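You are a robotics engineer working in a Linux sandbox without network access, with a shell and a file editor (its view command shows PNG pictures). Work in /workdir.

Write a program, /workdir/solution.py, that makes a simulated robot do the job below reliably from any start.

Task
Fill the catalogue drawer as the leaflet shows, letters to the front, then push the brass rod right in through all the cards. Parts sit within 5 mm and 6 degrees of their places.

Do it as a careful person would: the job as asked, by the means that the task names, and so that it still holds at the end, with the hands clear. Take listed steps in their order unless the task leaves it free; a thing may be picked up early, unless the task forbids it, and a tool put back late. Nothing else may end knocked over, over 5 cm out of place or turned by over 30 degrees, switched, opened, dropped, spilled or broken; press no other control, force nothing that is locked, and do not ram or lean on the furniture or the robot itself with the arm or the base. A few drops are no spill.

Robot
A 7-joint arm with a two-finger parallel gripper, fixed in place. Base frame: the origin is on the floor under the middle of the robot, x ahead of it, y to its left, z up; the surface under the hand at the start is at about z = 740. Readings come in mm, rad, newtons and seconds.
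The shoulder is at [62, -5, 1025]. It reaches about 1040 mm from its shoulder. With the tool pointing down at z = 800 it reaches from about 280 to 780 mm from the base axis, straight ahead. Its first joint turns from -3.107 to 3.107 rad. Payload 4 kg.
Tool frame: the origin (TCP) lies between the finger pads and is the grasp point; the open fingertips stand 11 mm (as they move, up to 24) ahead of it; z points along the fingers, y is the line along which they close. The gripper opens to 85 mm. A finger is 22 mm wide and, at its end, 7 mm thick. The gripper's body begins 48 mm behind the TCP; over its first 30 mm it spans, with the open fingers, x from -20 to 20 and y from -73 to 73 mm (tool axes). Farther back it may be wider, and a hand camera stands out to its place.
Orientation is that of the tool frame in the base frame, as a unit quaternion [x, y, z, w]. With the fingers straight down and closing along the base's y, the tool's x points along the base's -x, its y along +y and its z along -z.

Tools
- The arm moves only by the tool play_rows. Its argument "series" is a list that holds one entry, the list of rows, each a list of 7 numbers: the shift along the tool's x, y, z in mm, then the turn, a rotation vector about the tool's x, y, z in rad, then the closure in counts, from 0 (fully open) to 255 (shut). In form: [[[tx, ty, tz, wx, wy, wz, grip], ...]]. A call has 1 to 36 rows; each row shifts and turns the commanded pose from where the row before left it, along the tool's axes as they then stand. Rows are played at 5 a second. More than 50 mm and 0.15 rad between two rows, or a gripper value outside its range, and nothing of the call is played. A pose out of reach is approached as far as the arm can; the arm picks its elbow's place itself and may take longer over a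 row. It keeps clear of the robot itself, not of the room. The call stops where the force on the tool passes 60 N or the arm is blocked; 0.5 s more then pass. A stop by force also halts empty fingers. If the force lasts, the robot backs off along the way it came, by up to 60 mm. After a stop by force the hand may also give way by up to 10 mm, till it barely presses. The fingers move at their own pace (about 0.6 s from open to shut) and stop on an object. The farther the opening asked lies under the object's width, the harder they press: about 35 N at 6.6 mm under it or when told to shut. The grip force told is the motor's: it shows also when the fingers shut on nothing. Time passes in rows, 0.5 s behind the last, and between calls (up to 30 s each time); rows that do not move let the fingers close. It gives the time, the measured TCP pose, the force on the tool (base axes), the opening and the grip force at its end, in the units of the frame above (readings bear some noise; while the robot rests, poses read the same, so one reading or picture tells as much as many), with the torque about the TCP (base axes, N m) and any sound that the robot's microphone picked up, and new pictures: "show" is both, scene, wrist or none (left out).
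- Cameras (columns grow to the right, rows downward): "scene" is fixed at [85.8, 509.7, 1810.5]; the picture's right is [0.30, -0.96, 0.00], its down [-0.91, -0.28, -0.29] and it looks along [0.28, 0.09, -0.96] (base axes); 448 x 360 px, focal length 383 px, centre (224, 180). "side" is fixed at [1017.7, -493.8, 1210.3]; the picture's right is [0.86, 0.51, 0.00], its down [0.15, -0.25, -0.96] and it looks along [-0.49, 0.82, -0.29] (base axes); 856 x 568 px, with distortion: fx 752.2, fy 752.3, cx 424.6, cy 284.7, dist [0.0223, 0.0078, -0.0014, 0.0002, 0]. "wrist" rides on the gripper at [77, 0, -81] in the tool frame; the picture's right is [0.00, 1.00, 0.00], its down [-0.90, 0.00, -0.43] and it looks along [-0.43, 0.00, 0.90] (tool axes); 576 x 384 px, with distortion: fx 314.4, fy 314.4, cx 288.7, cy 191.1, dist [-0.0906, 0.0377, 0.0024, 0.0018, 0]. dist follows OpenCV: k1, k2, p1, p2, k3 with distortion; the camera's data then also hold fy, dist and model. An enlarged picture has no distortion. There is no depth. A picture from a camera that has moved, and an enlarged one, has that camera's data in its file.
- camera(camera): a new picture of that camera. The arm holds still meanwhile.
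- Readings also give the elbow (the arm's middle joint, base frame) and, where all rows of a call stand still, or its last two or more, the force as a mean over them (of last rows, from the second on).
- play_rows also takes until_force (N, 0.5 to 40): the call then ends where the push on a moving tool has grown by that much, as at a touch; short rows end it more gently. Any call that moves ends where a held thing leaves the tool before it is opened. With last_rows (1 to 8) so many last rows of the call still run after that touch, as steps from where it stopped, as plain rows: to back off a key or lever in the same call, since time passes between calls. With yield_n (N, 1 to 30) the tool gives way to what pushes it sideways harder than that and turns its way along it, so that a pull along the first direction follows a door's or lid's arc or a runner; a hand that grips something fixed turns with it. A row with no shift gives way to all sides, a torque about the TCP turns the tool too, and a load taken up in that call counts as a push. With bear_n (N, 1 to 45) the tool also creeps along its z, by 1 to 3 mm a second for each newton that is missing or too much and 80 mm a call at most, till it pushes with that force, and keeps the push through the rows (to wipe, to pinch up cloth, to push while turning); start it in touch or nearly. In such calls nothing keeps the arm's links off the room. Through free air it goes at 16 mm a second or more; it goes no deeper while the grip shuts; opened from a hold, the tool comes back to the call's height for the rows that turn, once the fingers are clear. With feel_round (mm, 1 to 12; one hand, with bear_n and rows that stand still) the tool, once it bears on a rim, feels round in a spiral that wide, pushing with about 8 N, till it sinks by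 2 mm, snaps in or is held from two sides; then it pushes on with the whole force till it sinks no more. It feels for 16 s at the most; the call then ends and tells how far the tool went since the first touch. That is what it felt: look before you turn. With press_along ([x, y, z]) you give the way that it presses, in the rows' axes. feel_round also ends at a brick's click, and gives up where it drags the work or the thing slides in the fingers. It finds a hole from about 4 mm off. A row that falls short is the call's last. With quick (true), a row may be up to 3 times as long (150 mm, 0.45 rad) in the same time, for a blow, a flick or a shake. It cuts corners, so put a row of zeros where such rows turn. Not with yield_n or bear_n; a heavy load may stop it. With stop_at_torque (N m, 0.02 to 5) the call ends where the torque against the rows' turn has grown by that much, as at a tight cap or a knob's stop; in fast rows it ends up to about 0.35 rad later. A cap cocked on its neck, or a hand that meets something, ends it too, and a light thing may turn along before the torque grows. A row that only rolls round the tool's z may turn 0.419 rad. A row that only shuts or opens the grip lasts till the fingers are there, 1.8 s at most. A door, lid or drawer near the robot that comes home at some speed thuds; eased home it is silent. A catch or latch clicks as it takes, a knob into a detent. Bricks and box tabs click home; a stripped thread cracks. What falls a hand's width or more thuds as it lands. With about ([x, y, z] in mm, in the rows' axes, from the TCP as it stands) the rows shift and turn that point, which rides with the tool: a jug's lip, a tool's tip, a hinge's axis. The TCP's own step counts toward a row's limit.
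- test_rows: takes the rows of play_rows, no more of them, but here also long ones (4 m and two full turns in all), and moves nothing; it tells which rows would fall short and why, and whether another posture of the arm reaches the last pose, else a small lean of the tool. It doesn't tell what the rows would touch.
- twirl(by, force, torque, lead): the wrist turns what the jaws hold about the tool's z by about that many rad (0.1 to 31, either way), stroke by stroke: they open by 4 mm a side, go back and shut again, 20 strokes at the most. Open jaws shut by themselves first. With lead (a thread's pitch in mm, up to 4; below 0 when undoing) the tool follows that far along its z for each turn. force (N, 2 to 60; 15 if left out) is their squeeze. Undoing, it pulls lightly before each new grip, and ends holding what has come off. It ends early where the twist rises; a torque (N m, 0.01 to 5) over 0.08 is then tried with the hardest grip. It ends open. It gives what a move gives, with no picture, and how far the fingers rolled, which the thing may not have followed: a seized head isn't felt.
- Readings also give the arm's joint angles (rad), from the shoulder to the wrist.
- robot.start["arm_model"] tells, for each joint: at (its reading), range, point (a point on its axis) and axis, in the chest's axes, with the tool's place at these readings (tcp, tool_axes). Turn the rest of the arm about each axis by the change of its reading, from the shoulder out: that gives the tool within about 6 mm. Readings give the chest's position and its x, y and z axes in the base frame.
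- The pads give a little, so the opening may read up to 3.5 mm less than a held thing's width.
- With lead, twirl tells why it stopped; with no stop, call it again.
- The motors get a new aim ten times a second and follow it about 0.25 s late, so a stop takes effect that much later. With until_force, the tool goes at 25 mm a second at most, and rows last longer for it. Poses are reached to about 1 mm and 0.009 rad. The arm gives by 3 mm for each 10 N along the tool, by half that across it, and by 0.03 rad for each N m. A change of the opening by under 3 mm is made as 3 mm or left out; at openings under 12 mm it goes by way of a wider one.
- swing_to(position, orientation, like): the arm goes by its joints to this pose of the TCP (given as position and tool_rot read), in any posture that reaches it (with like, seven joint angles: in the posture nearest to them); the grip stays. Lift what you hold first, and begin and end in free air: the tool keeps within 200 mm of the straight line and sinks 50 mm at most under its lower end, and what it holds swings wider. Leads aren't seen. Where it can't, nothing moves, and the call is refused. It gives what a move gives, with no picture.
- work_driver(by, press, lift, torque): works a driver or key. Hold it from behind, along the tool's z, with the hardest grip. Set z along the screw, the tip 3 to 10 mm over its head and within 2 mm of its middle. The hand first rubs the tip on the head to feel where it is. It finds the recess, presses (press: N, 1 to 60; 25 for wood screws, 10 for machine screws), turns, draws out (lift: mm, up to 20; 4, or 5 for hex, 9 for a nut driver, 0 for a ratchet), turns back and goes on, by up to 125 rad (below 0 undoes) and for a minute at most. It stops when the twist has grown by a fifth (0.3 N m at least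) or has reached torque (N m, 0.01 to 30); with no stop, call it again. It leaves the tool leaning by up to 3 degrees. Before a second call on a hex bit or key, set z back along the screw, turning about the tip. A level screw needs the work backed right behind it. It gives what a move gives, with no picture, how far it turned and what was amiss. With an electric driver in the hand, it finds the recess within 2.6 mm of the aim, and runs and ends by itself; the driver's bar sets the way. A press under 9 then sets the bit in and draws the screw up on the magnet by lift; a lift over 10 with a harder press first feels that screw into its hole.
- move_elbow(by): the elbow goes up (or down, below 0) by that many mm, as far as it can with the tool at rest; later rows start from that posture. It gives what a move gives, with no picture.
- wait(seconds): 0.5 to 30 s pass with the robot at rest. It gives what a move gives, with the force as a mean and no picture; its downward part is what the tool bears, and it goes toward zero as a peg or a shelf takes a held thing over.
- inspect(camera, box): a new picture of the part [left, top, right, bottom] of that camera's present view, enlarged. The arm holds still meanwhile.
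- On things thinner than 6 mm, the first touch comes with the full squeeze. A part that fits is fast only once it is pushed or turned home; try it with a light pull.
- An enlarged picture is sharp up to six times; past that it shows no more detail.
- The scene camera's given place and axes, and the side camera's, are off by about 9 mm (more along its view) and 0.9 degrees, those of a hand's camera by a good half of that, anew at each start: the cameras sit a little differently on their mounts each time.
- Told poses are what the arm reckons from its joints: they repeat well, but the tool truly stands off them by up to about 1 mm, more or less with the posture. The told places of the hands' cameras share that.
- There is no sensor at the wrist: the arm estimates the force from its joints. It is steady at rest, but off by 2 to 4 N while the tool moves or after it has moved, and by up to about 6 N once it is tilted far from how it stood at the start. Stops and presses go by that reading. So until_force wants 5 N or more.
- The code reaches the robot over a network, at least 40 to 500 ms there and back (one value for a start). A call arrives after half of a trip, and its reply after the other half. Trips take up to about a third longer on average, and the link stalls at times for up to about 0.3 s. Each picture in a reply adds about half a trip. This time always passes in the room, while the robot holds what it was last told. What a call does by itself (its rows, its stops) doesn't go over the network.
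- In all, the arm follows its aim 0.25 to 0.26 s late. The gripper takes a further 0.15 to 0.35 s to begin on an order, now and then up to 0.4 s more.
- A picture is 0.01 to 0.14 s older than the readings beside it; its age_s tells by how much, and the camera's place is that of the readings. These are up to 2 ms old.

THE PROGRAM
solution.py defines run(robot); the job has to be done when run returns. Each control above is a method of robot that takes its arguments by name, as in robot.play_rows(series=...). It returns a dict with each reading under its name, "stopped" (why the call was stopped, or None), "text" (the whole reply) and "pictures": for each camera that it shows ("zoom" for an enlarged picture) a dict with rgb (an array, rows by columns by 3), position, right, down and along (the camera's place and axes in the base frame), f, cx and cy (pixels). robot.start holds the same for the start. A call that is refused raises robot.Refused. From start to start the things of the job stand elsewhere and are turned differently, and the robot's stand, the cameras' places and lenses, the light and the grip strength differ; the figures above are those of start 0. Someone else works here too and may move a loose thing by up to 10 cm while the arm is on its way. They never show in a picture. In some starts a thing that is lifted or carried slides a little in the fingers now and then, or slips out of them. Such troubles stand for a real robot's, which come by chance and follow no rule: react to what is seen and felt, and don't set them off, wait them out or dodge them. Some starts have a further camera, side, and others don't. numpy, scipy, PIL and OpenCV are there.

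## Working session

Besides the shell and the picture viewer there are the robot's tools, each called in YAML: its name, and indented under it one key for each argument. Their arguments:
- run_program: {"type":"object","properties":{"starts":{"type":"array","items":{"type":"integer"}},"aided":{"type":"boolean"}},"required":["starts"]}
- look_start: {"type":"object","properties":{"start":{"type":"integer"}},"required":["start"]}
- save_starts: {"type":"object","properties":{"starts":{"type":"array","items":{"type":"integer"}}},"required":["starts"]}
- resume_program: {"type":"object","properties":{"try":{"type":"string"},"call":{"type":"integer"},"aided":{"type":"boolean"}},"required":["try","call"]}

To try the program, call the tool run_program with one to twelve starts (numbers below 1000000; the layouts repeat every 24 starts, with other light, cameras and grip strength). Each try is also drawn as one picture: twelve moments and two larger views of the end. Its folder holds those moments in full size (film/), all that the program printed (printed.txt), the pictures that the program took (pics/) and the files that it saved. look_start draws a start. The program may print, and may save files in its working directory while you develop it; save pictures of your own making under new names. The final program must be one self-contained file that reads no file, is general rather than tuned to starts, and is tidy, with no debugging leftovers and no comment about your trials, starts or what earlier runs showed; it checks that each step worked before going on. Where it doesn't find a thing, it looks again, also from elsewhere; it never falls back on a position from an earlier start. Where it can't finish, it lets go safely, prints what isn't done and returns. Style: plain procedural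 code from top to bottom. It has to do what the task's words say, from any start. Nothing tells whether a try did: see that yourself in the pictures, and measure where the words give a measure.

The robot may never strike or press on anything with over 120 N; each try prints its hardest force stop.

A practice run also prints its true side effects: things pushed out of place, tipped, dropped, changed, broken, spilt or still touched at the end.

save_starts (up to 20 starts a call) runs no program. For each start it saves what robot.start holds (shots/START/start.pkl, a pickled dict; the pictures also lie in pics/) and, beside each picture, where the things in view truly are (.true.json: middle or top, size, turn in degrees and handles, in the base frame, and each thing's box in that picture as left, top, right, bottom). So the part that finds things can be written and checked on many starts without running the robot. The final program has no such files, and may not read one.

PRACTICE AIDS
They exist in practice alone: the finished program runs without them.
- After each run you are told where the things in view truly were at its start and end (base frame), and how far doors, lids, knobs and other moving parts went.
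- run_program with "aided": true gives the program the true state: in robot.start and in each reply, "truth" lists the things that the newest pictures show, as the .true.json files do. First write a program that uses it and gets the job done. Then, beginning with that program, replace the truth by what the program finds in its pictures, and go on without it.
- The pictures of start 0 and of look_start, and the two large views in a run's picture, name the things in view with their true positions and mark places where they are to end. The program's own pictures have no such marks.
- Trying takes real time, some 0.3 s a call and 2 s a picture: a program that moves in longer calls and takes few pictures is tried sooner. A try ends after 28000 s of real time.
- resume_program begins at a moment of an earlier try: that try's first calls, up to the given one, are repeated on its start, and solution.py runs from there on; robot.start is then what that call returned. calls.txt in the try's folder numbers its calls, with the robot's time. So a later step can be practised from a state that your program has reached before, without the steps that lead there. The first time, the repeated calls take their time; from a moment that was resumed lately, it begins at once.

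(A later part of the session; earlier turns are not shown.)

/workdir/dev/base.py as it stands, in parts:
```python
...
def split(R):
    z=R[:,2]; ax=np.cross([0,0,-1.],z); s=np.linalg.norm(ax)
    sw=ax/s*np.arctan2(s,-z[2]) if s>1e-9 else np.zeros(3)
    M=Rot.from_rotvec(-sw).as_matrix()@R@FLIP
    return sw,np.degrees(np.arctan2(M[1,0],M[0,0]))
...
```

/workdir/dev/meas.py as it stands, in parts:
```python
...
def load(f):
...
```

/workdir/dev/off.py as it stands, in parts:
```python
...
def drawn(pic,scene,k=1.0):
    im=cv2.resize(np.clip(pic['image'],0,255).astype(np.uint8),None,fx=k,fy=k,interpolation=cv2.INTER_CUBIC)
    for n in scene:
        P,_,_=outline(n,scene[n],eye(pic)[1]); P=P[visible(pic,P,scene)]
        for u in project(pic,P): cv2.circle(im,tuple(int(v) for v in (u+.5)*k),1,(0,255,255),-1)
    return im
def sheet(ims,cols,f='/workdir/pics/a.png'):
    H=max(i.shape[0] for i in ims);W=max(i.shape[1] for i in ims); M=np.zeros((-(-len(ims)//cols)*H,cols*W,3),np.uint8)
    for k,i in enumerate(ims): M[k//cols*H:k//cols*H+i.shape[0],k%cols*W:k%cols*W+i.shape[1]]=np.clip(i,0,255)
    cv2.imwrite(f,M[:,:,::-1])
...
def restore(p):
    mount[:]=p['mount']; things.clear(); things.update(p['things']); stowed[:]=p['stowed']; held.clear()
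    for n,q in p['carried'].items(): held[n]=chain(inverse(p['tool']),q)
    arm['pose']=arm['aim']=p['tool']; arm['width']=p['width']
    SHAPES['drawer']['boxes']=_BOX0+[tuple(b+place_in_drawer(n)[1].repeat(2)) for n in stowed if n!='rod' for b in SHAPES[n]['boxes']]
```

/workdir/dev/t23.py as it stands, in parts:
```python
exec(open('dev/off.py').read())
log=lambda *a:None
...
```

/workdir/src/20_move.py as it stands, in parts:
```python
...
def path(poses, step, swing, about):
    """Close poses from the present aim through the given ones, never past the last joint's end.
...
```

run_program:
  starts: [49,50,51,52,53,55,56,58,59,60,61,62]

```text
start 49: the program ran to its end; ended at 622 s after 329 calls; force stops 0; side effects: none; picture: runs/025_start49/film.png
truly, at the start (base frame, mm): catalogue drawer middle [499.0, 464.0, 789.0], turned -63.0 degrees; red card pack middle [583.0, 225.0, 797.0], turned -48.0 degrees; yellow card pack middle [223.0, 475.0, 797.0], turned -45.0 degrees; green card pack middle [639.0, 275.0, 797.0], turned -48.0 degrees; blue card pack middle [329.0, 581.0, 797.0], turned -45.0 degrees; pink card pack middle [528.0, 175.0, 797.0], turned -48.0 degrees; grey card pack middle [276.0, 528.0, 797.0], turned -45.0 degrees; follower block middle [123.0, 668.0, 790.0], turned -154.0 degrees; brass rod middle [698.0, 159.0, 768.0], turned -48.0 degrees; card board middle [247.0, 556.0, 755.0], turned -45.0 degrees
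truly, at the end (base frame, mm): catalogue drawer middle [526.0, 443.0, 789.0], turned -60.0 degrees; red card pack middle [465.0, 409.0, 793.0], turned -60.0 degrees; yellow card pack middle [484.0, 420.0, 793.0], turned -60.0 degrees; green card pack middle [504.0, 431.0, 793.0], turned -60.0 degrees; blue card pack middle [523.0, 442.0, 793.0], turned -60.0 degrees; pink card pack middle [542.0, 453.0, 793.0], turned -60.0 degrees; grey card pack middle [561.0, 465.0, 793.0], turned -60.0 degrees; follower block middle [584.0, 478.0, 798.0], turned 120.0 degrees; brass rod middle [513.0, 436.0, 758.0], turned -60.0 degrees; card board middle [247.0, 556.0, 755.0], turned -45.0 degrees; card and rod board middle [610.0, 195.0, 756.0], turned -48.0 degrees; catalogue leaflet middle [752.0, 563.0, 873.0], turned -45.0 degrees
The drawer is filled and the rod is home.

start 50: the program ran to its end; ended at 987 s after 495 calls; force stops 0; side effects: none; picture: runs/025_start50/film.png
truly, at the start (base frame, mm): catalogue drawer middle [343.0, 583.0, 789.0], turned -50.0 degrees; red card pack middle [403.0, 320.0, 797.0], turned -45.0 degrees; yellow card pack middle [20.0, 587.0, 797.0], turned -56.0 degrees; green card pack middle [456.0, 373.0, 797.0], turned -45.0 degrees; blue card pack middle [144.0, 671.0, 797.0], turned -56.0 degrees; pink card pack middle [350.0, 267.0, 797.0], turned -45.0 degrees; grey card pack middle [82.0, 629.0, 797.0], turned -56.0 degrees; follower block middle [68.0, 800.0, 802.0], turned -11.0 degrees; brass rod middle [520.0, 259.0, 768.0], turned -45.0 degrees; card and rod board middle [431.0, 291.0, 756.0], turned -45.0 degrees
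truly, at the end (base frame, mm): catalogue drawer middle [353.0, 593.0, 789.0], turned -41.0 degrees; red card pack middle [307.0, 541.0, 793.0], turned -41.0 degrees; yellow card pack middle [321.0, 557.0, 793.0], turned -41.0 degrees; green card pack middle [336.0, 576.0, 793.0], turned -41.0 degrees; blue card pack middle [351.0, 592.0, 793.0], turned -41.0 degrees; pink card pack middle [366.0, 608.0, 793.0], turned -41.0 degrees; grey card pack middle [380.0, 625.0, 793.0], turned -41.0 degrees; follower block middle [398.0, 644.0, 798.0], turned -41.0 degrees; brass rod middle [343.0, 582.0, 758.0], turned -41.0 degrees; card and rod board middle [431.0, 291.0, 756.0], turned -45.0 degrees; card board middle [59.0, 662.0, 755.0], turned -56.0 degrees; catalogue leaflet middle [554.0, 728.0, 873.0], turned -48.0 degrees
[65]   NOT taken follower 85.2
The drawer is filled and the rod is home.

start 51: the program ran to its end; ended at 638 s after 318 calls; force stops 0; side effects: none; picture: runs/025_start51/film.png
truly, at the start (base frame, mm): catalogue drawer middle [429.0, 578.0, 789.0], turned -48.0 degrees; red card pack middle [471.0, 312.0, 797.0], turned -33.0 degrees; yellow card pack middle [111.0, 571.0, 797.0], turned -45.0 degrees; green card pack middle [511.0, 375.0, 797.0], turned -33.0 degrees; blue card pack middle [217.0, 676.0, 797.0], turned -45.0 degrees; pink card pack middle [430.0, 249.0, 797.0], turned -33.0 degrees; grey card pack middle [164.0, 624.0, 797.0], turned -45.0 degrees; follower block middle [135.0, 756.0, 802.0], turned -151.0 degrees; brass rod middle [598.0, 278.0, 768.0], turned -33.0 degrees
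truly, at the end (base frame, mm): catalogue drawer middle [433.0, 595.0, 789.0], turned -45.0 degrees; red card pack middle [383.0, 546.0, 793.0], turned -45.0 degrees; yellow card pack middle [398.0, 561.0, 793.0], turned -45.0 degrees; green card pack middle [415.0, 577.0, 793.0], turned -45.0 degrees; blue card pack middle [430.0, 592.0, 793.0], turned -45.0 degrees; pink card pack middle [445.0, 609.0, 793.0], turned -45.0 degrees; grey card pack middle [462.0, 624.0, 793.0], turned -45.0 degrees; follower block middle [480.0, 643.0, 798.0], turned 135.0 degrees; brass rod middle [422.0, 585.0, 758.0], turned -45.0 degrees; card board middle [136.0, 652.0, 755.0], turned -45.0 degrees; card and rod board middle [505.0, 290.0, 756.0], turned -33.0 degrees; catalogue leaflet middle [606.0, 756.0, 873.0], turned -45.0 degrees
The drawer is filled and the rod is home.

start 52: the program ran to its end; ended at 866 s after 316 calls; force stops 0; side effects: none; picture: runs/025_start52/film.png
truly, at the start (base frame, mm): catalogue drawer middle [431.0, 453.0, 789.0], turned -17.0 degrees; red card pack middle [515.0, 210.0, 797.0], turned -42.0 degrees; yellow card pack middle [143.0, 485.0, 797.0], turned -44.0 degrees; green card pack middle [565.0, 266.0, 797.0], turned -42.0 degrees; blue card pack middle [247.0, 593.0, 797.0], turned -44.0 degrees; pink card pack middle [465.0, 155.0, 797.0], turned -42.0 degrees; grey card pack middle [195.0, 539.0, 797.0], turned -44.0 degrees; follower block middle [69.0, 594.0, 802.0], turned -158.0 degrees; brass rod middle [635.0, 156.0, 768.0], turned -42.0 degrees; card board middle [166.0, 566.0, 755.0], turned -44.0 degrees
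truly, at the end (base frame, mm): catalogue drawer middle [418.0, 422.0, 789.0], turned -57.0 degrees; red card pack middle [359.0, 384.0, 793.0], turned -57.0 degrees; yellow card pack middle [377.0, 397.0, 793.0], turned -57.0 degrees; green card pack middle [396.0, 408.0, 793.0], turned -57.0 degrees; blue card pack middle [414.0, 421.0, 793.0], turned -57.0 degrees; pink card pack middle [434.0, 431.0, 793.0], turned -57.0 degrees; grey card pack middle [422.0, 554.0, 782.0], turned -27.0 degrees; follower block middle [69.0, 594.0, 802.0], turned -158.0 degrees; brass rod middle [635.0, 156.0, 768.0], turned -42.0 degrees; catalogue leaflet middle [696.0, 588.0, 873.0], turned -38.0 degrees; card and rod board middle [545.0, 184.0, 756.0], turned -42.0 degrees
Stopped: the grey was not found. Not in place: grey, follower, rod

start 53: the program ran to its end; ended at 701 s after 320 calls; force stops 0; side effects: none; picture: runs/025_start53/film.png
truly, at the start (base frame, mm): catalogue drawer middle [461.0, 462.0, 789.0], turned -38.0 degrees; red card pack middle [507.0, 208.0, 797.0], turned -42.0 degrees; yellow card pack middle [132.0, 485.0, 797.0], turned -57.0 degrees; green card pack middle [557.0, 264.0, 797.0], turned -42.0 degrees; blue card pack middle [258.0, 566.0, 797.0], turned -57.0 degrees; pink card pack middle [457.0, 151.0, 797.0], turned -42.0 degrees; grey card pack middle [195.0, 526.0, 797.0], turned -57.0 degrees; follower block middle [110.0, 728.0, 790.0], turned 79.0 degrees; brass rod middle [628.0, 154.0, 768.0], turned -42.0 degrees; card board middle [173.0, 559.0, 755.0], turned -57.0 degrees
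truly, at the end (base frame, mm): catalogue drawer middle [474.0, 463.0, 789.0], turned -57.0 degrees; red card pack middle [416.0, 424.0, 793.0], turned -57.0 degrees; yellow card pack middle [434.0, 436.0, 793.0], turned -57.0 degrees; green card pack middle [454.0, 449.0, 793.0], turned -57.0 degrees; blue card pack middle [472.0, 461.0, 793.0], turned -57.0 degrees; pink card pack middle [491.0, 473.0, 793.0], turned -57.0 degrees; grey card pack middle [508.0, 486.0, 793.0], turned -57.0 degrees; follower block middle [531.0, 499.0, 798.0], turned 123.0 degrees; brass rod middle [462.0, 455.0, 758.0], turned -57.0 degrees; card board middle [173.0, 559.0, 755.0], turned -57.0 degrees; card and rod board middle [538.0, 181.0, 756.0], turned -42.0 degrees; catalogue leaflet middle [618.0, 667.0, 873.0], turned -37.0 degrees
The drawer is filled and the rod is home.

start 55: the program ran to its end; ended at 616 s after 318 calls; force stops 0; side effects: none; picture: runs/025_start55/film.png
truly, at the start (base frame, mm): catalogue drawer middle [537.0, 457.0, 789.0], turned -61.0 degrees; red card pack middle [575.0, 212.0, 797.0], turned -44.0 degrees; yellow card pack middle [207.0, 462.0, 797.0], turned -44.0 degrees; green card pack middle [627.0, 266.0, 797.0], turned -44.0 degrees; blue card pack middle [311.0, 570.0, 797.0], turned -44.0 degrees; pink card pack middle [522.0, 158.0, 797.0], turned -44.0 degrees; grey card pack middle [259.0, 516.0, 797.0], turned -44.0 degrees; follower block middle [128.0, 597.0, 802.0], turned -146.0 degrees; brass rod middle [693.0, 153.0, 768.0], turned -44.0 degrees; card and rod board middle [603.0, 184.0, 756.0], turned -44.0 degrees
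truly, at the end (base frame, mm): catalogue drawer middle [503.0, 489.0, 789.0], turned -29.0 degrees; red card pack middle [468.0, 428.0, 793.0], turned -29.0 degrees; yellow card pack middle [479.0, 448.0, 793.0], turned -29.0 degrees; green card pack middle [490.0, 468.0, 793.0], turned -29.0 degrees; blue card pack middle [501.0, 487.0, 793.0], turned -29.0 degrees; pink card pack middle [512.0, 506.0, 793.0], turned -29.0 degrees; grey card pack middle [522.0, 525.0, 793.0], turned -29.0 degrees; follower block middle [536.0, 548.0, 798.0], turned 151.0 degrees; brass rod middle [496.0, 476.0, 758.0], turned -29.0 degrees; card and rod board middle [604.0, 183.0, 756.0], turned -44.0 degrees; card board middle [230.0, 543.0, 755.0], turned -44.0 degrees; catalogue leaflet middle [749.0, 597.0, 873.0], turned -48.0 degrees
The drawer is filled and the rod is home.

start 56: the program ran to its end; ended at 1154 s after 467 calls; force stops 0; side effects: none; picture: runs/025_start56/film.png
truly, at the start (base frame, mm): catalogue drawer middle [428.0, 372.0, 789.0], turned -124.0 degrees; red card pack middle [519.0, 142.0, 797.0], turned -49.0 degrees; yellow card pack middle [152.0, 404.0, 797.0], turned -45.0 degrees; green card pack middle [576.0, 192.0, 797.0], turned -49.0 degrees; blue card pack middle [258.0, 510.0, 797.0], turned -45.0 degrees; pink card pack middle [462.0, 93.0, 797.0], turned -49.0 degrees; grey card pack middle [205.0, 457.0, 797.0], turned -45.0 degrees; follower block middle [192.0, 622.0, 802.0], turned 21.0 degrees; brass rod middle [632.0, 74.0, 768.0], turned -49.0 degrees; card and rod board middle [545.0, 112.0, 756.0], turned -49.0 degrees
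truly, at the end (base frame, mm): catalogue drawer middle [474.0, 372.0, 789.0], turned -68.0 degrees; red card pack middle [409.0, 347.0, 793.0], turned -68.0 degrees; yellow card pack middle [429.0, 354.0, 793.0], turned -68.0 degrees; green card pack middle [450.0, 363.0, 793.0], turned -68.0 degrees; blue card pack middle [470.0, 371.0, 793.0], turned -68.0 degrees; pink card pack middle [491.0, 378.0, 793.0], turned -68.0 degrees; grey card pack middle [512.0, 388.0, 793.0], turned -68.0 degrees; follower block middle [738.0, 131.0, 769.0], turned 72.0 degrees; brass rod middle [633.0, 75.0, 768.0], turned 131.0 degrees; card board middle [177.0, 485.0, 755.0], turned -45.0 degrees
Stopped: the follower was not found. Not in place: follower, rod

start 58: the program ran to its end; ended at 635 s after 316 calls; force stops 0; side effects: none; picture: runs/025_start58/film.png
truly, at the start (base frame, mm): catalogue drawer middle [715.0, 103.0, 789.0], turned -95.0 degrees; red card pack middle [552.0, -84.0, 797.0], turned -87.0 degrees; yellow card pack middle [479.0, 327.0, 797.0], turned -86.0 degrees; green card pack middle [627.0, -81.0, 797.0], turned -87.0 degrees; blue card pack middle [629.0, 338.0, 797.0], turned -86.0 degrees; pink card pack middle [478.0, -88.0, 797.0], turned -87.0 degrees; grey card pack middle [554.0, 333.0, 797.0], turned -86.0 degrees; follower block middle [486.0, 487.0, 802.0], turned 131.0 degrees; brass rod middle [599.0, -208.0, 768.0], turned -87.0 degrees; card board middle [551.0, 373.0, 755.0], turned -86.0 degrees
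truly, at the end (base frame, mm): catalogue drawer middle [723.0, 119.0, 789.0], turned -93.0 degrees; red card pack middle [653.0, 123.0, 793.0], turned -93.0 degrees; yellow card pack middle [675.0, 122.0, 793.0], turned -93.0 degrees; green card pack middle [697.0, 121.0, 793.0], turned -93.0 degrees; blue card pack middle [719.0, 120.0, 793.0], turned -93.0 degrees; pink card pack middle [741.0, 118.0, 793.0], turned -93.0 degrees; grey card pack middle [763.0, 116.0, 793.0], turned -93.0 degrees; follower block middle [790.0, 116.0, 798.0], turned -94.0 degrees; brass rod middle [708.0, 120.0, 758.0], turned -93.0 degrees; card board middle [551.0, 372.0, 755.0], turned -86.0 degrees; card and rod board middle [555.0, -125.0, 756.0], turned -87.0 degrees; catalogue leaflet middle [964.0, 51.0, 873.0], turned -88.0 degrees
The drawer is filled and the rod is home.

start 59: the program ran to its end; ended at 695 s after 324 calls; force stops 0; side effects: cat block on the floor; picture: runs/025_start59/film.png
truly, at the start (base frame, mm): catalogue drawer middle [486.0, 577.0, 789.0], turned -49.0 degrees; red card pack middle [523.0, 325.0, 797.0], turned -36.0 degrees; yellow card pack middle [176.0, 591.0, 797.0], turned -46.0 degrees; green card pack middle [567.0, 386.0, 797.0], turned -36.0 degrees; blue card pack middle [284.0, 696.0, 797.0], turned -46.0 degrees; pink card pack middle [479.0, 264.0, 797.0], turned -36.0 degrees; grey card pack middle [230.0, 643.0, 797.0], turned -46.0 degrees; follower block middle [46.0, 791.0, 755.0], turned 26.0 degrees; brass rod middle [649.0, 284.0, 768.0], turned -36.0 degrees; card and rod board middle [556.0, 302.0, 756.0], turned -36.0 degrees
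truly, at the end (base frame, mm): catalogue drawer middle [364.0, 461.0, 789.0], turned -39.0 degrees; red card pack middle [319.0, 407.0, 793.0], turned -39.0 degrees; yellow card pack middle [334.0, 424.0, 793.0], turned -39.0 degrees; green card pack middle [348.0, 441.0, 793.0], turned -39.0 degrees; blue card pack middle [361.0, 458.0, 793.0], turned -39.0 degrees; pink card pack middle [375.0, 475.0, 793.0], turned -39.0 degrees; grey card pack middle [390.0, 492.0, 793.0], turned -39.0 degrees; follower block middle [-34.0, 765.0, 15.0], turned 168.0 degrees; brass rod middle [649.0, 284.0, 768.0], turned -36.0 degrees; card board middle [202.0, 672.0, 755.0], turned -46.0 degrees
Stopped: the drawer was not found. Not in place: follower, rod

start 60: the program ran to its end; ended at 992 s after 427 calls; force stops 0; side effects: none; picture: runs/025_start60/film.png
truly, at the start (base frame, mm): catalogue drawer middle [390.0, 487.0, 789.0], turned 166.0 degrees; red card pack middle [515.0, 296.0, 797.0], turned -38.0 degrees; yellow card pack middle [152.0, 545.0, 797.0], turned -45.0 degrees; green card pack middle [561.0, 355.0, 797.0], turned -38.0 degrees; blue card pack middle [258.0, 651.0, 797.0], turned -45.0 degrees; pink card pack middle [468.0, 237.0, 797.0], turned -38.0 degrees; grey card pack middle [205.0, 598.0, 797.0], turned -45.0 degrees; follower block middle [96.0, 714.0, 802.0], turned 30.0 degrees; brass rod middle [638.0, 250.0, 768.0], turned -38.0 degrees; card and rod board middle [546.0, 271.0, 756.0], turned -38.0 degrees
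truly, at the end (base frame, mm): catalogue drawer middle [435.0, 512.0, 789.0], turned -51.0 degrees; red card pack middle [381.0, 469.0, 793.0], turned -51.0 degrees; yellow card pack middle [398.0, 482.0, 793.0], turned -51.0 degrees; green card pack middle [415.0, 497.0, 793.0], turned -51.0 degrees; blue card pack middle [432.0, 511.0, 793.0], turned -51.0 degrees; pink card pack middle [449.0, 525.0, 793.0], turned -51.0 degrees; grey card pack middle [466.0, 539.0, 793.0], turned -51.0 degrees; follower block middle [486.0, 556.0, 798.0], turned 129.0 degrees; brass rod middle [424.0, 503.0, 758.0], turned -51.0 degrees; card board middle [177.0, 627.0, 755.0], turned -45.0 degrees; card and rod board middle [547.0, 271.0, 756.0], turned -38.0 degrees; catalogue leaflet middle [594.0, 708.0, 873.0], turned -33.0 degrees
The drawer is filled and the rod is home.

start 61: the program ran to its end; ended at 826 s after 337 calls; force stops 0; side effects: none; picture: runs/025_start61/film.png
truly, at the start (base frame, mm): catalogue drawer middle [447.0, 532.0, 789.0], turned -51.0 degrees; red card pack middle [495.0, 310.0, 797.0], turned -46.0 degrees; yellow card pack middle [124.0, 538.0, 797.0], turned -47.0 degrees; green card pack middle [548.0, 363.0, 797.0], turned -46.0 degrees; blue card pack middle [234.0, 641.0, 797.0], turned -47.0 degrees; pink card pack middle [441.0, 258.0, 797.0], turned -46.0 degrees; grey card pack middle [179.0, 590.0, 797.0], turned -47.0 degrees; follower block middle [124.0, 737.0, 802.0], turned -25.0 degrees; brass rod middle [611.0, 248.0, 768.0], turned -46.0 degrees; card and rod board middle [523.0, 282.0, 756.0], turned -46.0 degrees
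truly, at the end (base frame, mm): catalogue drawer middle [364.0, 479.0, 789.0], turned -48.0 degrees; red card pack middle [312.0, 432.0, 793.0], turned -48.0 degrees; yellow card pack middle [328.0, 447.0, 793.0], turned -48.0 degrees; green card pack middle [345.0, 462.0, 793.0], turned -48.0 degrees; blue card pack middle [361.0, 477.0, 793.0], turned -48.0 degrees; pink card pack middle [377.0, 492.0, 793.0], turned -48.0 degrees; grey card pack middle [394.0, 506.0, 793.0], turned -48.0 degrees; follower block middle [413.0, 524.0, 798.0], turned 132.0 degrees; brass rod middle [611.0, 248.0, 768.0], turned -46.0 degrees; card and rod board middle [523.0, 282.0, 756.0], turned -46.0 degrees; catalogue leaflet middle [666.0, 645.0, 873.0], turned -41.0 degrees; card board middle [152.0, 619.0, 755.0], turned -47.0 degrees
Stopped: the follower was not found. Not in place: follower, rod

start 62: the program ran to its end; ended at 1388 s after 658 calls; force stops 0; side effects: none; picture: runs/025_start62/film.png
truly, at the start (base frame, mm): catalogue drawer middle [476.0, 511.0, 789.0], turned 116.0 degrees; red card pack middle [569.0, 291.0, 797.0], turned -43.0 degrees; yellow card pack middle [209.0, 557.0, 797.0], turned -52.0 degrees; green card pack middle [620.0, 346.0, 797.0], turned -43.0 degrees; blue card pack middle [328.0, 649.0, 797.0], turned -52.0 degrees; pink card pack middle [519.0, 236.0, 797.0], turned -43.0 degrees; grey card pack middle [269.0, 603.0, 797.0], turned -52.0 degrees; follower block middle [127.0, 793.0, 755.0], turned 23.0 degrees; brass rod middle [689.0, 235.0, 768.0], turned -43.0 degrees; card and rod board middle [599.0, 264.0, 756.0], turned -43.0 degrees
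truly, at the end (base frame, mm): catalogue drawer middle [510.0, 513.0, 789.0], turned -54.0 degrees; red card pack middle [453.0, 473.0, 793.0], turned -54.0 degrees; yellow card pack middle [470.0, 486.0, 793.0], turned -54.0 degrees; green card pack middle [488.0, 499.0, 793.0], turned -54.0 degrees; blue card pack middle [506.0, 511.0, 793.0], turned -54.0 degrees; pink card pack middle [525.0, 523.0, 793.0], turned -54.0 degrees; grey card pack middle [543.0, 535.0, 793.0], turned -54.0 degrees; follower block middle [564.0, 550.0, 798.0], turned -54.0 degrees; brass rod middle [498.0, 504.0, 758.0], turned -54.0 degrees; card board middle [244.0, 635.0, 755.0], turned -52.0 degrees; card and rod board middle [599.0, 263.0, 756.0], turned -43.0 degrees; catalogue leaflet middle [720.0, 687.0, 873.0], turned -28.0 degrees
The drawer is filled and the rod is home.
```

```bash
cd /workdir; N=22 python dev/an.py 025_start52 025_start61 | cut -c1-150 | grep -v "wide\|swing not"; grep "stands follower" runs/025_start61/log.txt
```

```text
== 025_start52
  [26] in hand green 0.59 ([0.4, -1, -6.4], [-0, 0.2, 0.1])
  [43] move short row 11 the held thing left the tool; ([-14.3, 11.4, -19.6], [-0.3, 0.2, -0.8]) [-0.5, 1.2, -0.3] [0.9, 0.78, 0
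  [43] ODD dropped grey [448, 459.7, 949.8] 425.2
  [46] near grey False [(0.01, [467, 552, 752], -121.0), (-0.01, [533, 629, 752], -146.0), (-0.01, [572, 6
  [46] near grey True [(0.33, [403, 516, 763], -28.0), (0.23, [315, 433, 803], -56.0), (0.22, [480, 544,
  [54] near grey False [(-0.1, [532, 483, 740], -129.0), (-0.11, [540, 277, 740], 138.0), (-0.18, [473, 44
  [54] near grey True [(0.3, [337, 371, 802], -150.0), (0.21, [244, 273, 751], 135.0), (0.19, [250, 281,
  [57] near grey False [(-0.1, [111, 473, 752], 136.0), (-0.26, [136, 473, 752], -146.0), (-0.27, [113, 49
  [57] near grey True [(0.18, [116, 464, 814], -115.0), (0.14, [-21, 563, 803], -68.0), (0.08, [154, 431.0
  [63] near grey False [(0.13, [777, 459, 740], 143.0), (-0.03, [805, 465, 740], 142.0), (-0.03, [789, 456
  [63] near grey True [(0.23, [714, 523, 751], -128.0), (0.17, [779, 469, 763], -128.0), (0.09, [813, 489.
  [66] near grey False [(0.03, [785, 458, 740], 48.0), (0.01, [750, 478, 752], 55.0), (-0.15, [802, 440,
  [66] near grey True [(0.3, [752, 497, 803], 5.0), (0.21, [782, 501, 763], -132.0), (0.2, [756, 486, 80
  [72] near grey False [(-0.01, [547, 553, 752], -165.0), (-0.03, [327, 498, 752], 135.0), (-0.04, [562, 5
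  [72] near grey True [(0.4, [360, 384, 802], -91.0), (0.38, [375, 398, 802], -64.0), (0.26, [481, 367, 
== 025_start61
  [50] in hand follower 0.33 ([-8.3, 4.5, -0.2], [2.8, 5, 0.1])
  [54] move short row 4 the held thing left the tool; ([2.1, -5.2, -5.3], [0.3, 3.8, 173.8]) [-2.4, -1.6, -2.3] [1.24, 1.07, 0.9
  [55] there drawer [0.31, 0.57] (0.69, 56, 12.0) ([0.8, -8.9, -0], [-0, 0, 1.3])
  [55] ODD dropped follower [412.3, 523, 965.5] 537.3
  [58] near follower False [(0.34, [414, 524, 752], 132.0), (0.33, [414, 524, 752], -48.0), (0.1, [276, 55
  [58] near follower True [(0.34, [414, 524, 752], 132.0), (0.33, [414, 524, 752], -48.0), (0.12, [420, 56
  [66] near follower False [(0.29, [199, 588, 755], 133.0), (0.29, [177, 567, 755], 133.0), (0.26, [122, 5
  [66] near follower True [(0.26, [122, 516, 755], -47.0), (0.26, [122, 516, 755], 133.0), (0.25, [173, 56
  [72] near follower False [(0.4, [413, 525, 752], 132.0), (0.4, [413, 525, 752], -48.0), (0.25, [424, 513
  [72] near follower True [(0.4, [413, 525, 752], 132.0), (0.4, [413, 525, 752], -48.0), (0.23, [199, 584.
  [78] near follower False [(0.42, [413, 525, 752], -48.0), (0.41, [413, 525, 752], 132.0), (0.24, [199, 5
  [78] near follower True [(0.42, [413, 525, 752], -48.0), (0.41, [413, 525, 752], 132.0), (0.22, [209, 57
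```

```bash
cd /workdir && N=40 python dev/an.py 025_start56 | cut -c1-150 | grep -v "wide\|swing not" | head -16;  N=40 python dev/an.py 025_start59 | cut -c1-150 | grep -v "wide" | head -12; sed -n '/STATE follower/,$p' runs/025_start61/log.txt | head -16 | cut -c1-170
```

```text
== 025_start56
  [10] move short row 3 the force on the tool changed ([-0.4, 1.4, -11.3], [-0.1, -0.1, 0.1]) [1.1, 0.3, -2.2] [0.47, 0.81, -0.2
  [20] in hand yellow 0.65 ([1, -0, -11.1], [0, -1, 0])
  [31] move short row 4 the held thing left the tool; ([193.1, -151.8, -19.7], [0.1, -0.3, -21]) [1.3, 1.1, 1.2] [1.16, 0.63, 
  [31] ODD dropped blue [275, 499.3, 949.9] 296.6
  [34] near blue False [(0.77, [259, 507, 752], -45.0), (0.42, [260, 507, 752], 135.0), (0.06, [269, 497.0
  [55] in hand follower 0.72 ([0.7, 0.1, -1.8], [0.4, -0.1, 3.9])
  [55] move short row 17 the force on the tool changed ([-0.2, -7.9, -19.4], [-4.8, 0, -0.3]) [1, 1, -1.2] [0.48, 0.88, -0
  [56] in hand follower 0.34 ([0.5, 8.3, -3.2], [4.8, -0.2, 1.6])
  [57] in hand follower 0.37 ([2.5, 43.4, -17.2], [25.1, -1.5, 1.1])
  [57] move short None ([7, 5, 3.4], [2.4, -13.4, 0.4]) [1, 1.7, -2.7] [0.61, 1.2, -0.35, 0.1, 0.22, 2.04, 2.75]
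  [57] move short None ([33.2, -4.9, -57.2], [-2.3, -13, -1.3]) [0.9, 1.4, -2.2] [0.6, 1.18, -0.35, 0.14, 0.22, 2.02, 2.75]
  [58] in hand follower 0.39 ([-0.7, 0.2, 0], [0.1, 0, -0.1])
  [58] lowered follower False ([-0.1, 92, 96.3], [13.2, 1.6, 0.2]) [0.9, 1.4, -2.2]
  [58] move short None ([-10.5, -1.6, 46.4], [-0, 0.1, 0.1]) [-0.2, 1, -2] [0.61, 1.19, -0.35, 0.11, 0.22, 2.04, 2.75]
  [59] move short None ([83, -25.8, 15.8], [3.8, -0.7, 1.6]) [1.4, 1.2, -2.4] [0.54, 1.02, -0.26, 0.49, 0.04, 2.05, 2.72]
== 025_start59
  [47] grip follower cost 7.8 22.7 inf open 85.0 lean 35.0 rest ([412, 686, 802], [0.5, -0.9, 0])
  [47] swing not possible 0 it found no way there; nothing moved [111.1, 65.6, 0, 25.2, 34.9, 86.7, -86.7]
  [50] grip follower cost 2.3 7.6 inf open 58.0 lean 45.0 rest ([479, 574, 740], [0, 0, 1])
  [57] in hand follower 0.15 ([0.7, -38.8, 6.1], [-23.5, -0.1, 0.7])
  [58] there drawer [0.04, 0.13] (0.2, 22, 12.0) ([8.6, -22, -0], [0, 0, 3.8])
  [61] near drawer False [(0.09, [256, 540, 740], 143.0), (0.05, [272, 561, 740], -42.0), (0.01, [484, 380
  [61] near drawer True [(0.09, [256, 540, 740], 143.0), (0.05, [272, 561, 740], -42.0), (0.01, [484, 380.
  [69] near drawer False [(0.11, [187, 615, 740], 48.0), (0.02, [467, 368, 740], -43.0), (-0.04, [268, 559
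  [69] near drawer True [(0.11, [187, 615, 740], 48.0), (0.02, [467, 368, 740], -43.0), (-0.04, [268, 559.
  [75] near drawer False [(0.05, [465, 366, 740], -44.0), (0.05, [515, 337, 740], -118.0), (0.03, [506, 33
  [75] near drawer True [(0.05, [465, 366, 740], -44.0), (0.05, [515, 337, 740], -118.0), (0.03, [506, 334
[47] STATE follower time 454.7
[47]   grip follower cost 0.6 0.5 0.5 open 45.0 lean 15.0 rest None
[48]   there follower [0.57, 0.57] (0.71, 48, 1.8) ([-0.7, 0.4, -0.0], [-0.0, -0.0, -0.3])
[49]   there follower [0.78, 0.78] (0.88, 92, 2.0) ([0.1, -0.3, -0.0], [-0.0, 0.0, 0.3])
[49]   took follower 21.4 ([-0.3, 0.2, 0.4], [0.0, 0.2, 0.1])
[50]   there drawer [0.84, 0.84] (0.94, 104, 0.6) ([-0.0, 0.2, -0.0], [0.0, -0.0, 0.1])
[50]   in hand follower 0.33 ([-8.3, 4.5, -0.2], [2.8, 5.0, 0.1])
[51]   in hand follower 0.5 ([1.1, -0.1, -2.4], [0.1, 0.0, 0.1])
[51]   set down follower [479.2, 570.9, 845.8] 492.7
[51]   grip follower cost 0.2 0.0 0.0 open 45.0 lean 5.0 rest None
[52]   there follower [0.81, 0.8] (0.89, 105, 0.4) ([0.2, -1.3, -0.0], [0.0, 0.0, 0.1])
[53]   there follower [0.79, 0.79] (0.88, 103, 0.2) ([0.1, 0.2, -0.0], [0.0, 0.0, -0.0])
[53]   took follower 22.1 ([-0.7, 0.2, -0.1], [-0.0, -0.0, 0.0])
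[54]   there drawer [0.48, 0.69] (0.93, 34, 12.0) ([-0.7, 2.1, -0.0], [-0.0, -0.0, -0.8])
[54]   in hand follower 0.73 ([0.9, 2.0, -0.7], [0.6, -0.1, -0.1])
[54]    move short stopped in row 4: the held thing left the tool; the commanded pose is now the measured one ([2.1, -5.2, -5.3], [0.3, 3.8, 173.8]) [-2.4, -1.6, -2.3] [1
```

```bash
cd /workdir && cat > dev/show.py <<'E'
exec(open('dev/off.py').read())
ims=[]; k_=float(os.environ.get('K',.6)); cols=int(os.environ.get('C',3))
for a in sys.argv[1:]:
    r,ks=a.split(':')
    for k in ks.split(','):
        p=pickle.load(open(glob.glob(f'runs/{r.replace("/","_start")}/snap{int(k):03d}.pkl')[0],'rb')); p['image']=p['image'].astype(np.float32); restore(p)
        im=drawn(p,{} if os.environ.get('BARE') else {**things,**p['carried']},k_); cv2.putText(im,f"{r[-2:]}:{k} {p['by']} w{p['width']}",(3,12),0,.4,(255,255,255)); ims.append(im)
sheet(ims,cols)
E
python dev/show.py 025/56:55,56,57 025/59:56,57,58 025/61:50,54,55; sed -n '/took follower/,$p' runs/025_start59/log.txt | grep -v "there follower" | head -14 | cut -c1-150
```

```text
[49]   took follower 70.0 ([0.1, -0.6, -0.5], [-0.0, -0.1, -0.0])
[50]   in hand follower 0.69 ([0.5, 1.1, 1.2], [-0.0, -0.2, 0.3])
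[50]   set down follower [420.5, 653.1, 849.4] 470.8
[50]   grip follower cost 2.3 7.6 inf open 58.0 lean 45.0 rest ([479.0, 574.0, 740.0], [0.0, 0.0, 1.0])
[52]   took follower 30.0 ([-0.0, -0.4, 0.6], [-0.1, -0.1, -0.0])
[53]   in hand follower 0.6 ([-0.6, 0.1, -0.4], [0.0, 0.0, 0.0])
[53]   set down follower [483.7, 566.9, 809.9] 508.3
[53]   grip follower cost 0.2 0.0 0.0 open 45.0 lean 5.0 rest None
[55]   took follower 22.0 ([0.2, 0.1, -0.0], [0.2, -0.1, 0.1])
[56]   there drawer [0.62, 0.62] (0.77, 48, 12.0) ([-0.7, -1.0, 0.0], [0.0, -0.0, -0.3])
[56]   in hand follower 0.76 ([0.4, 0.0, -0.6], [-0.0, -0.0, -0.0])
[57]   in hand follower 0.15 ([0.7, -38.8, 6.1], [-23.5, -0.1, 0.7])
[58]   there drawer [0.04, 0.13] (0.2, 22, 12.0) ([8.6, -22.0, -0.0], [0.0, 0.0, 3.8])
[61]   near drawer False [(0.09, [256.0, 540.0, 740.0], 143.0), (0.05, [272.0, 561.0, 740.0], -42.0), (0.01, [484.0, 380.0, 740.0], -33.0)]
```

View /workdir/pics/a.png

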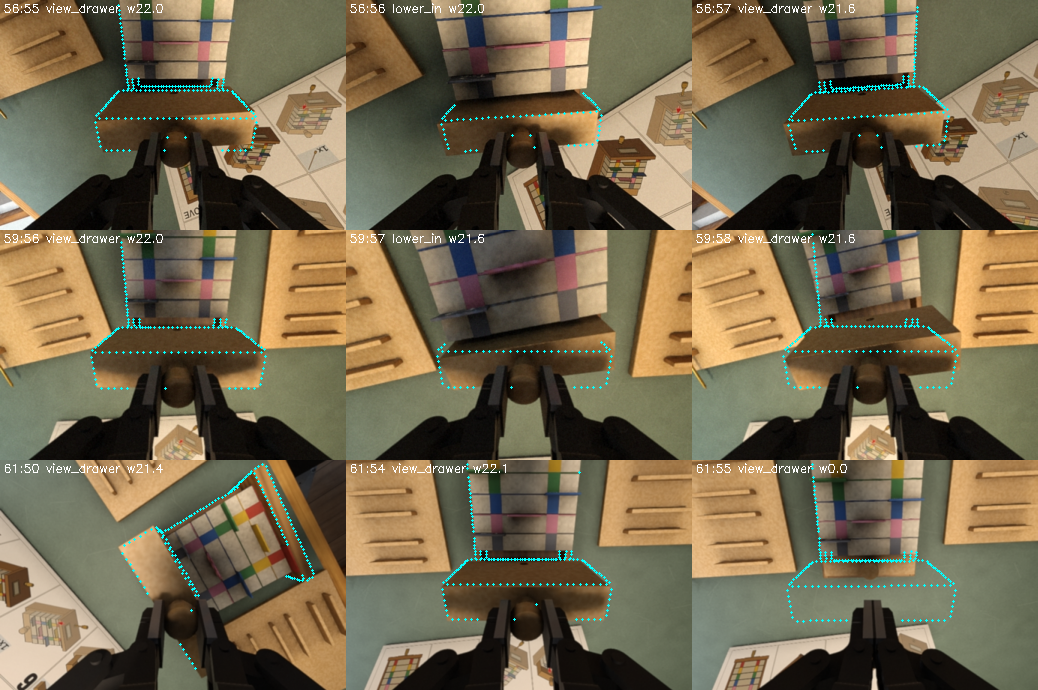

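```bash
cd /workdir
BARE=1 K=.6 python dev/show.py 025/52:44,45,46
```

```text
(no output)
```

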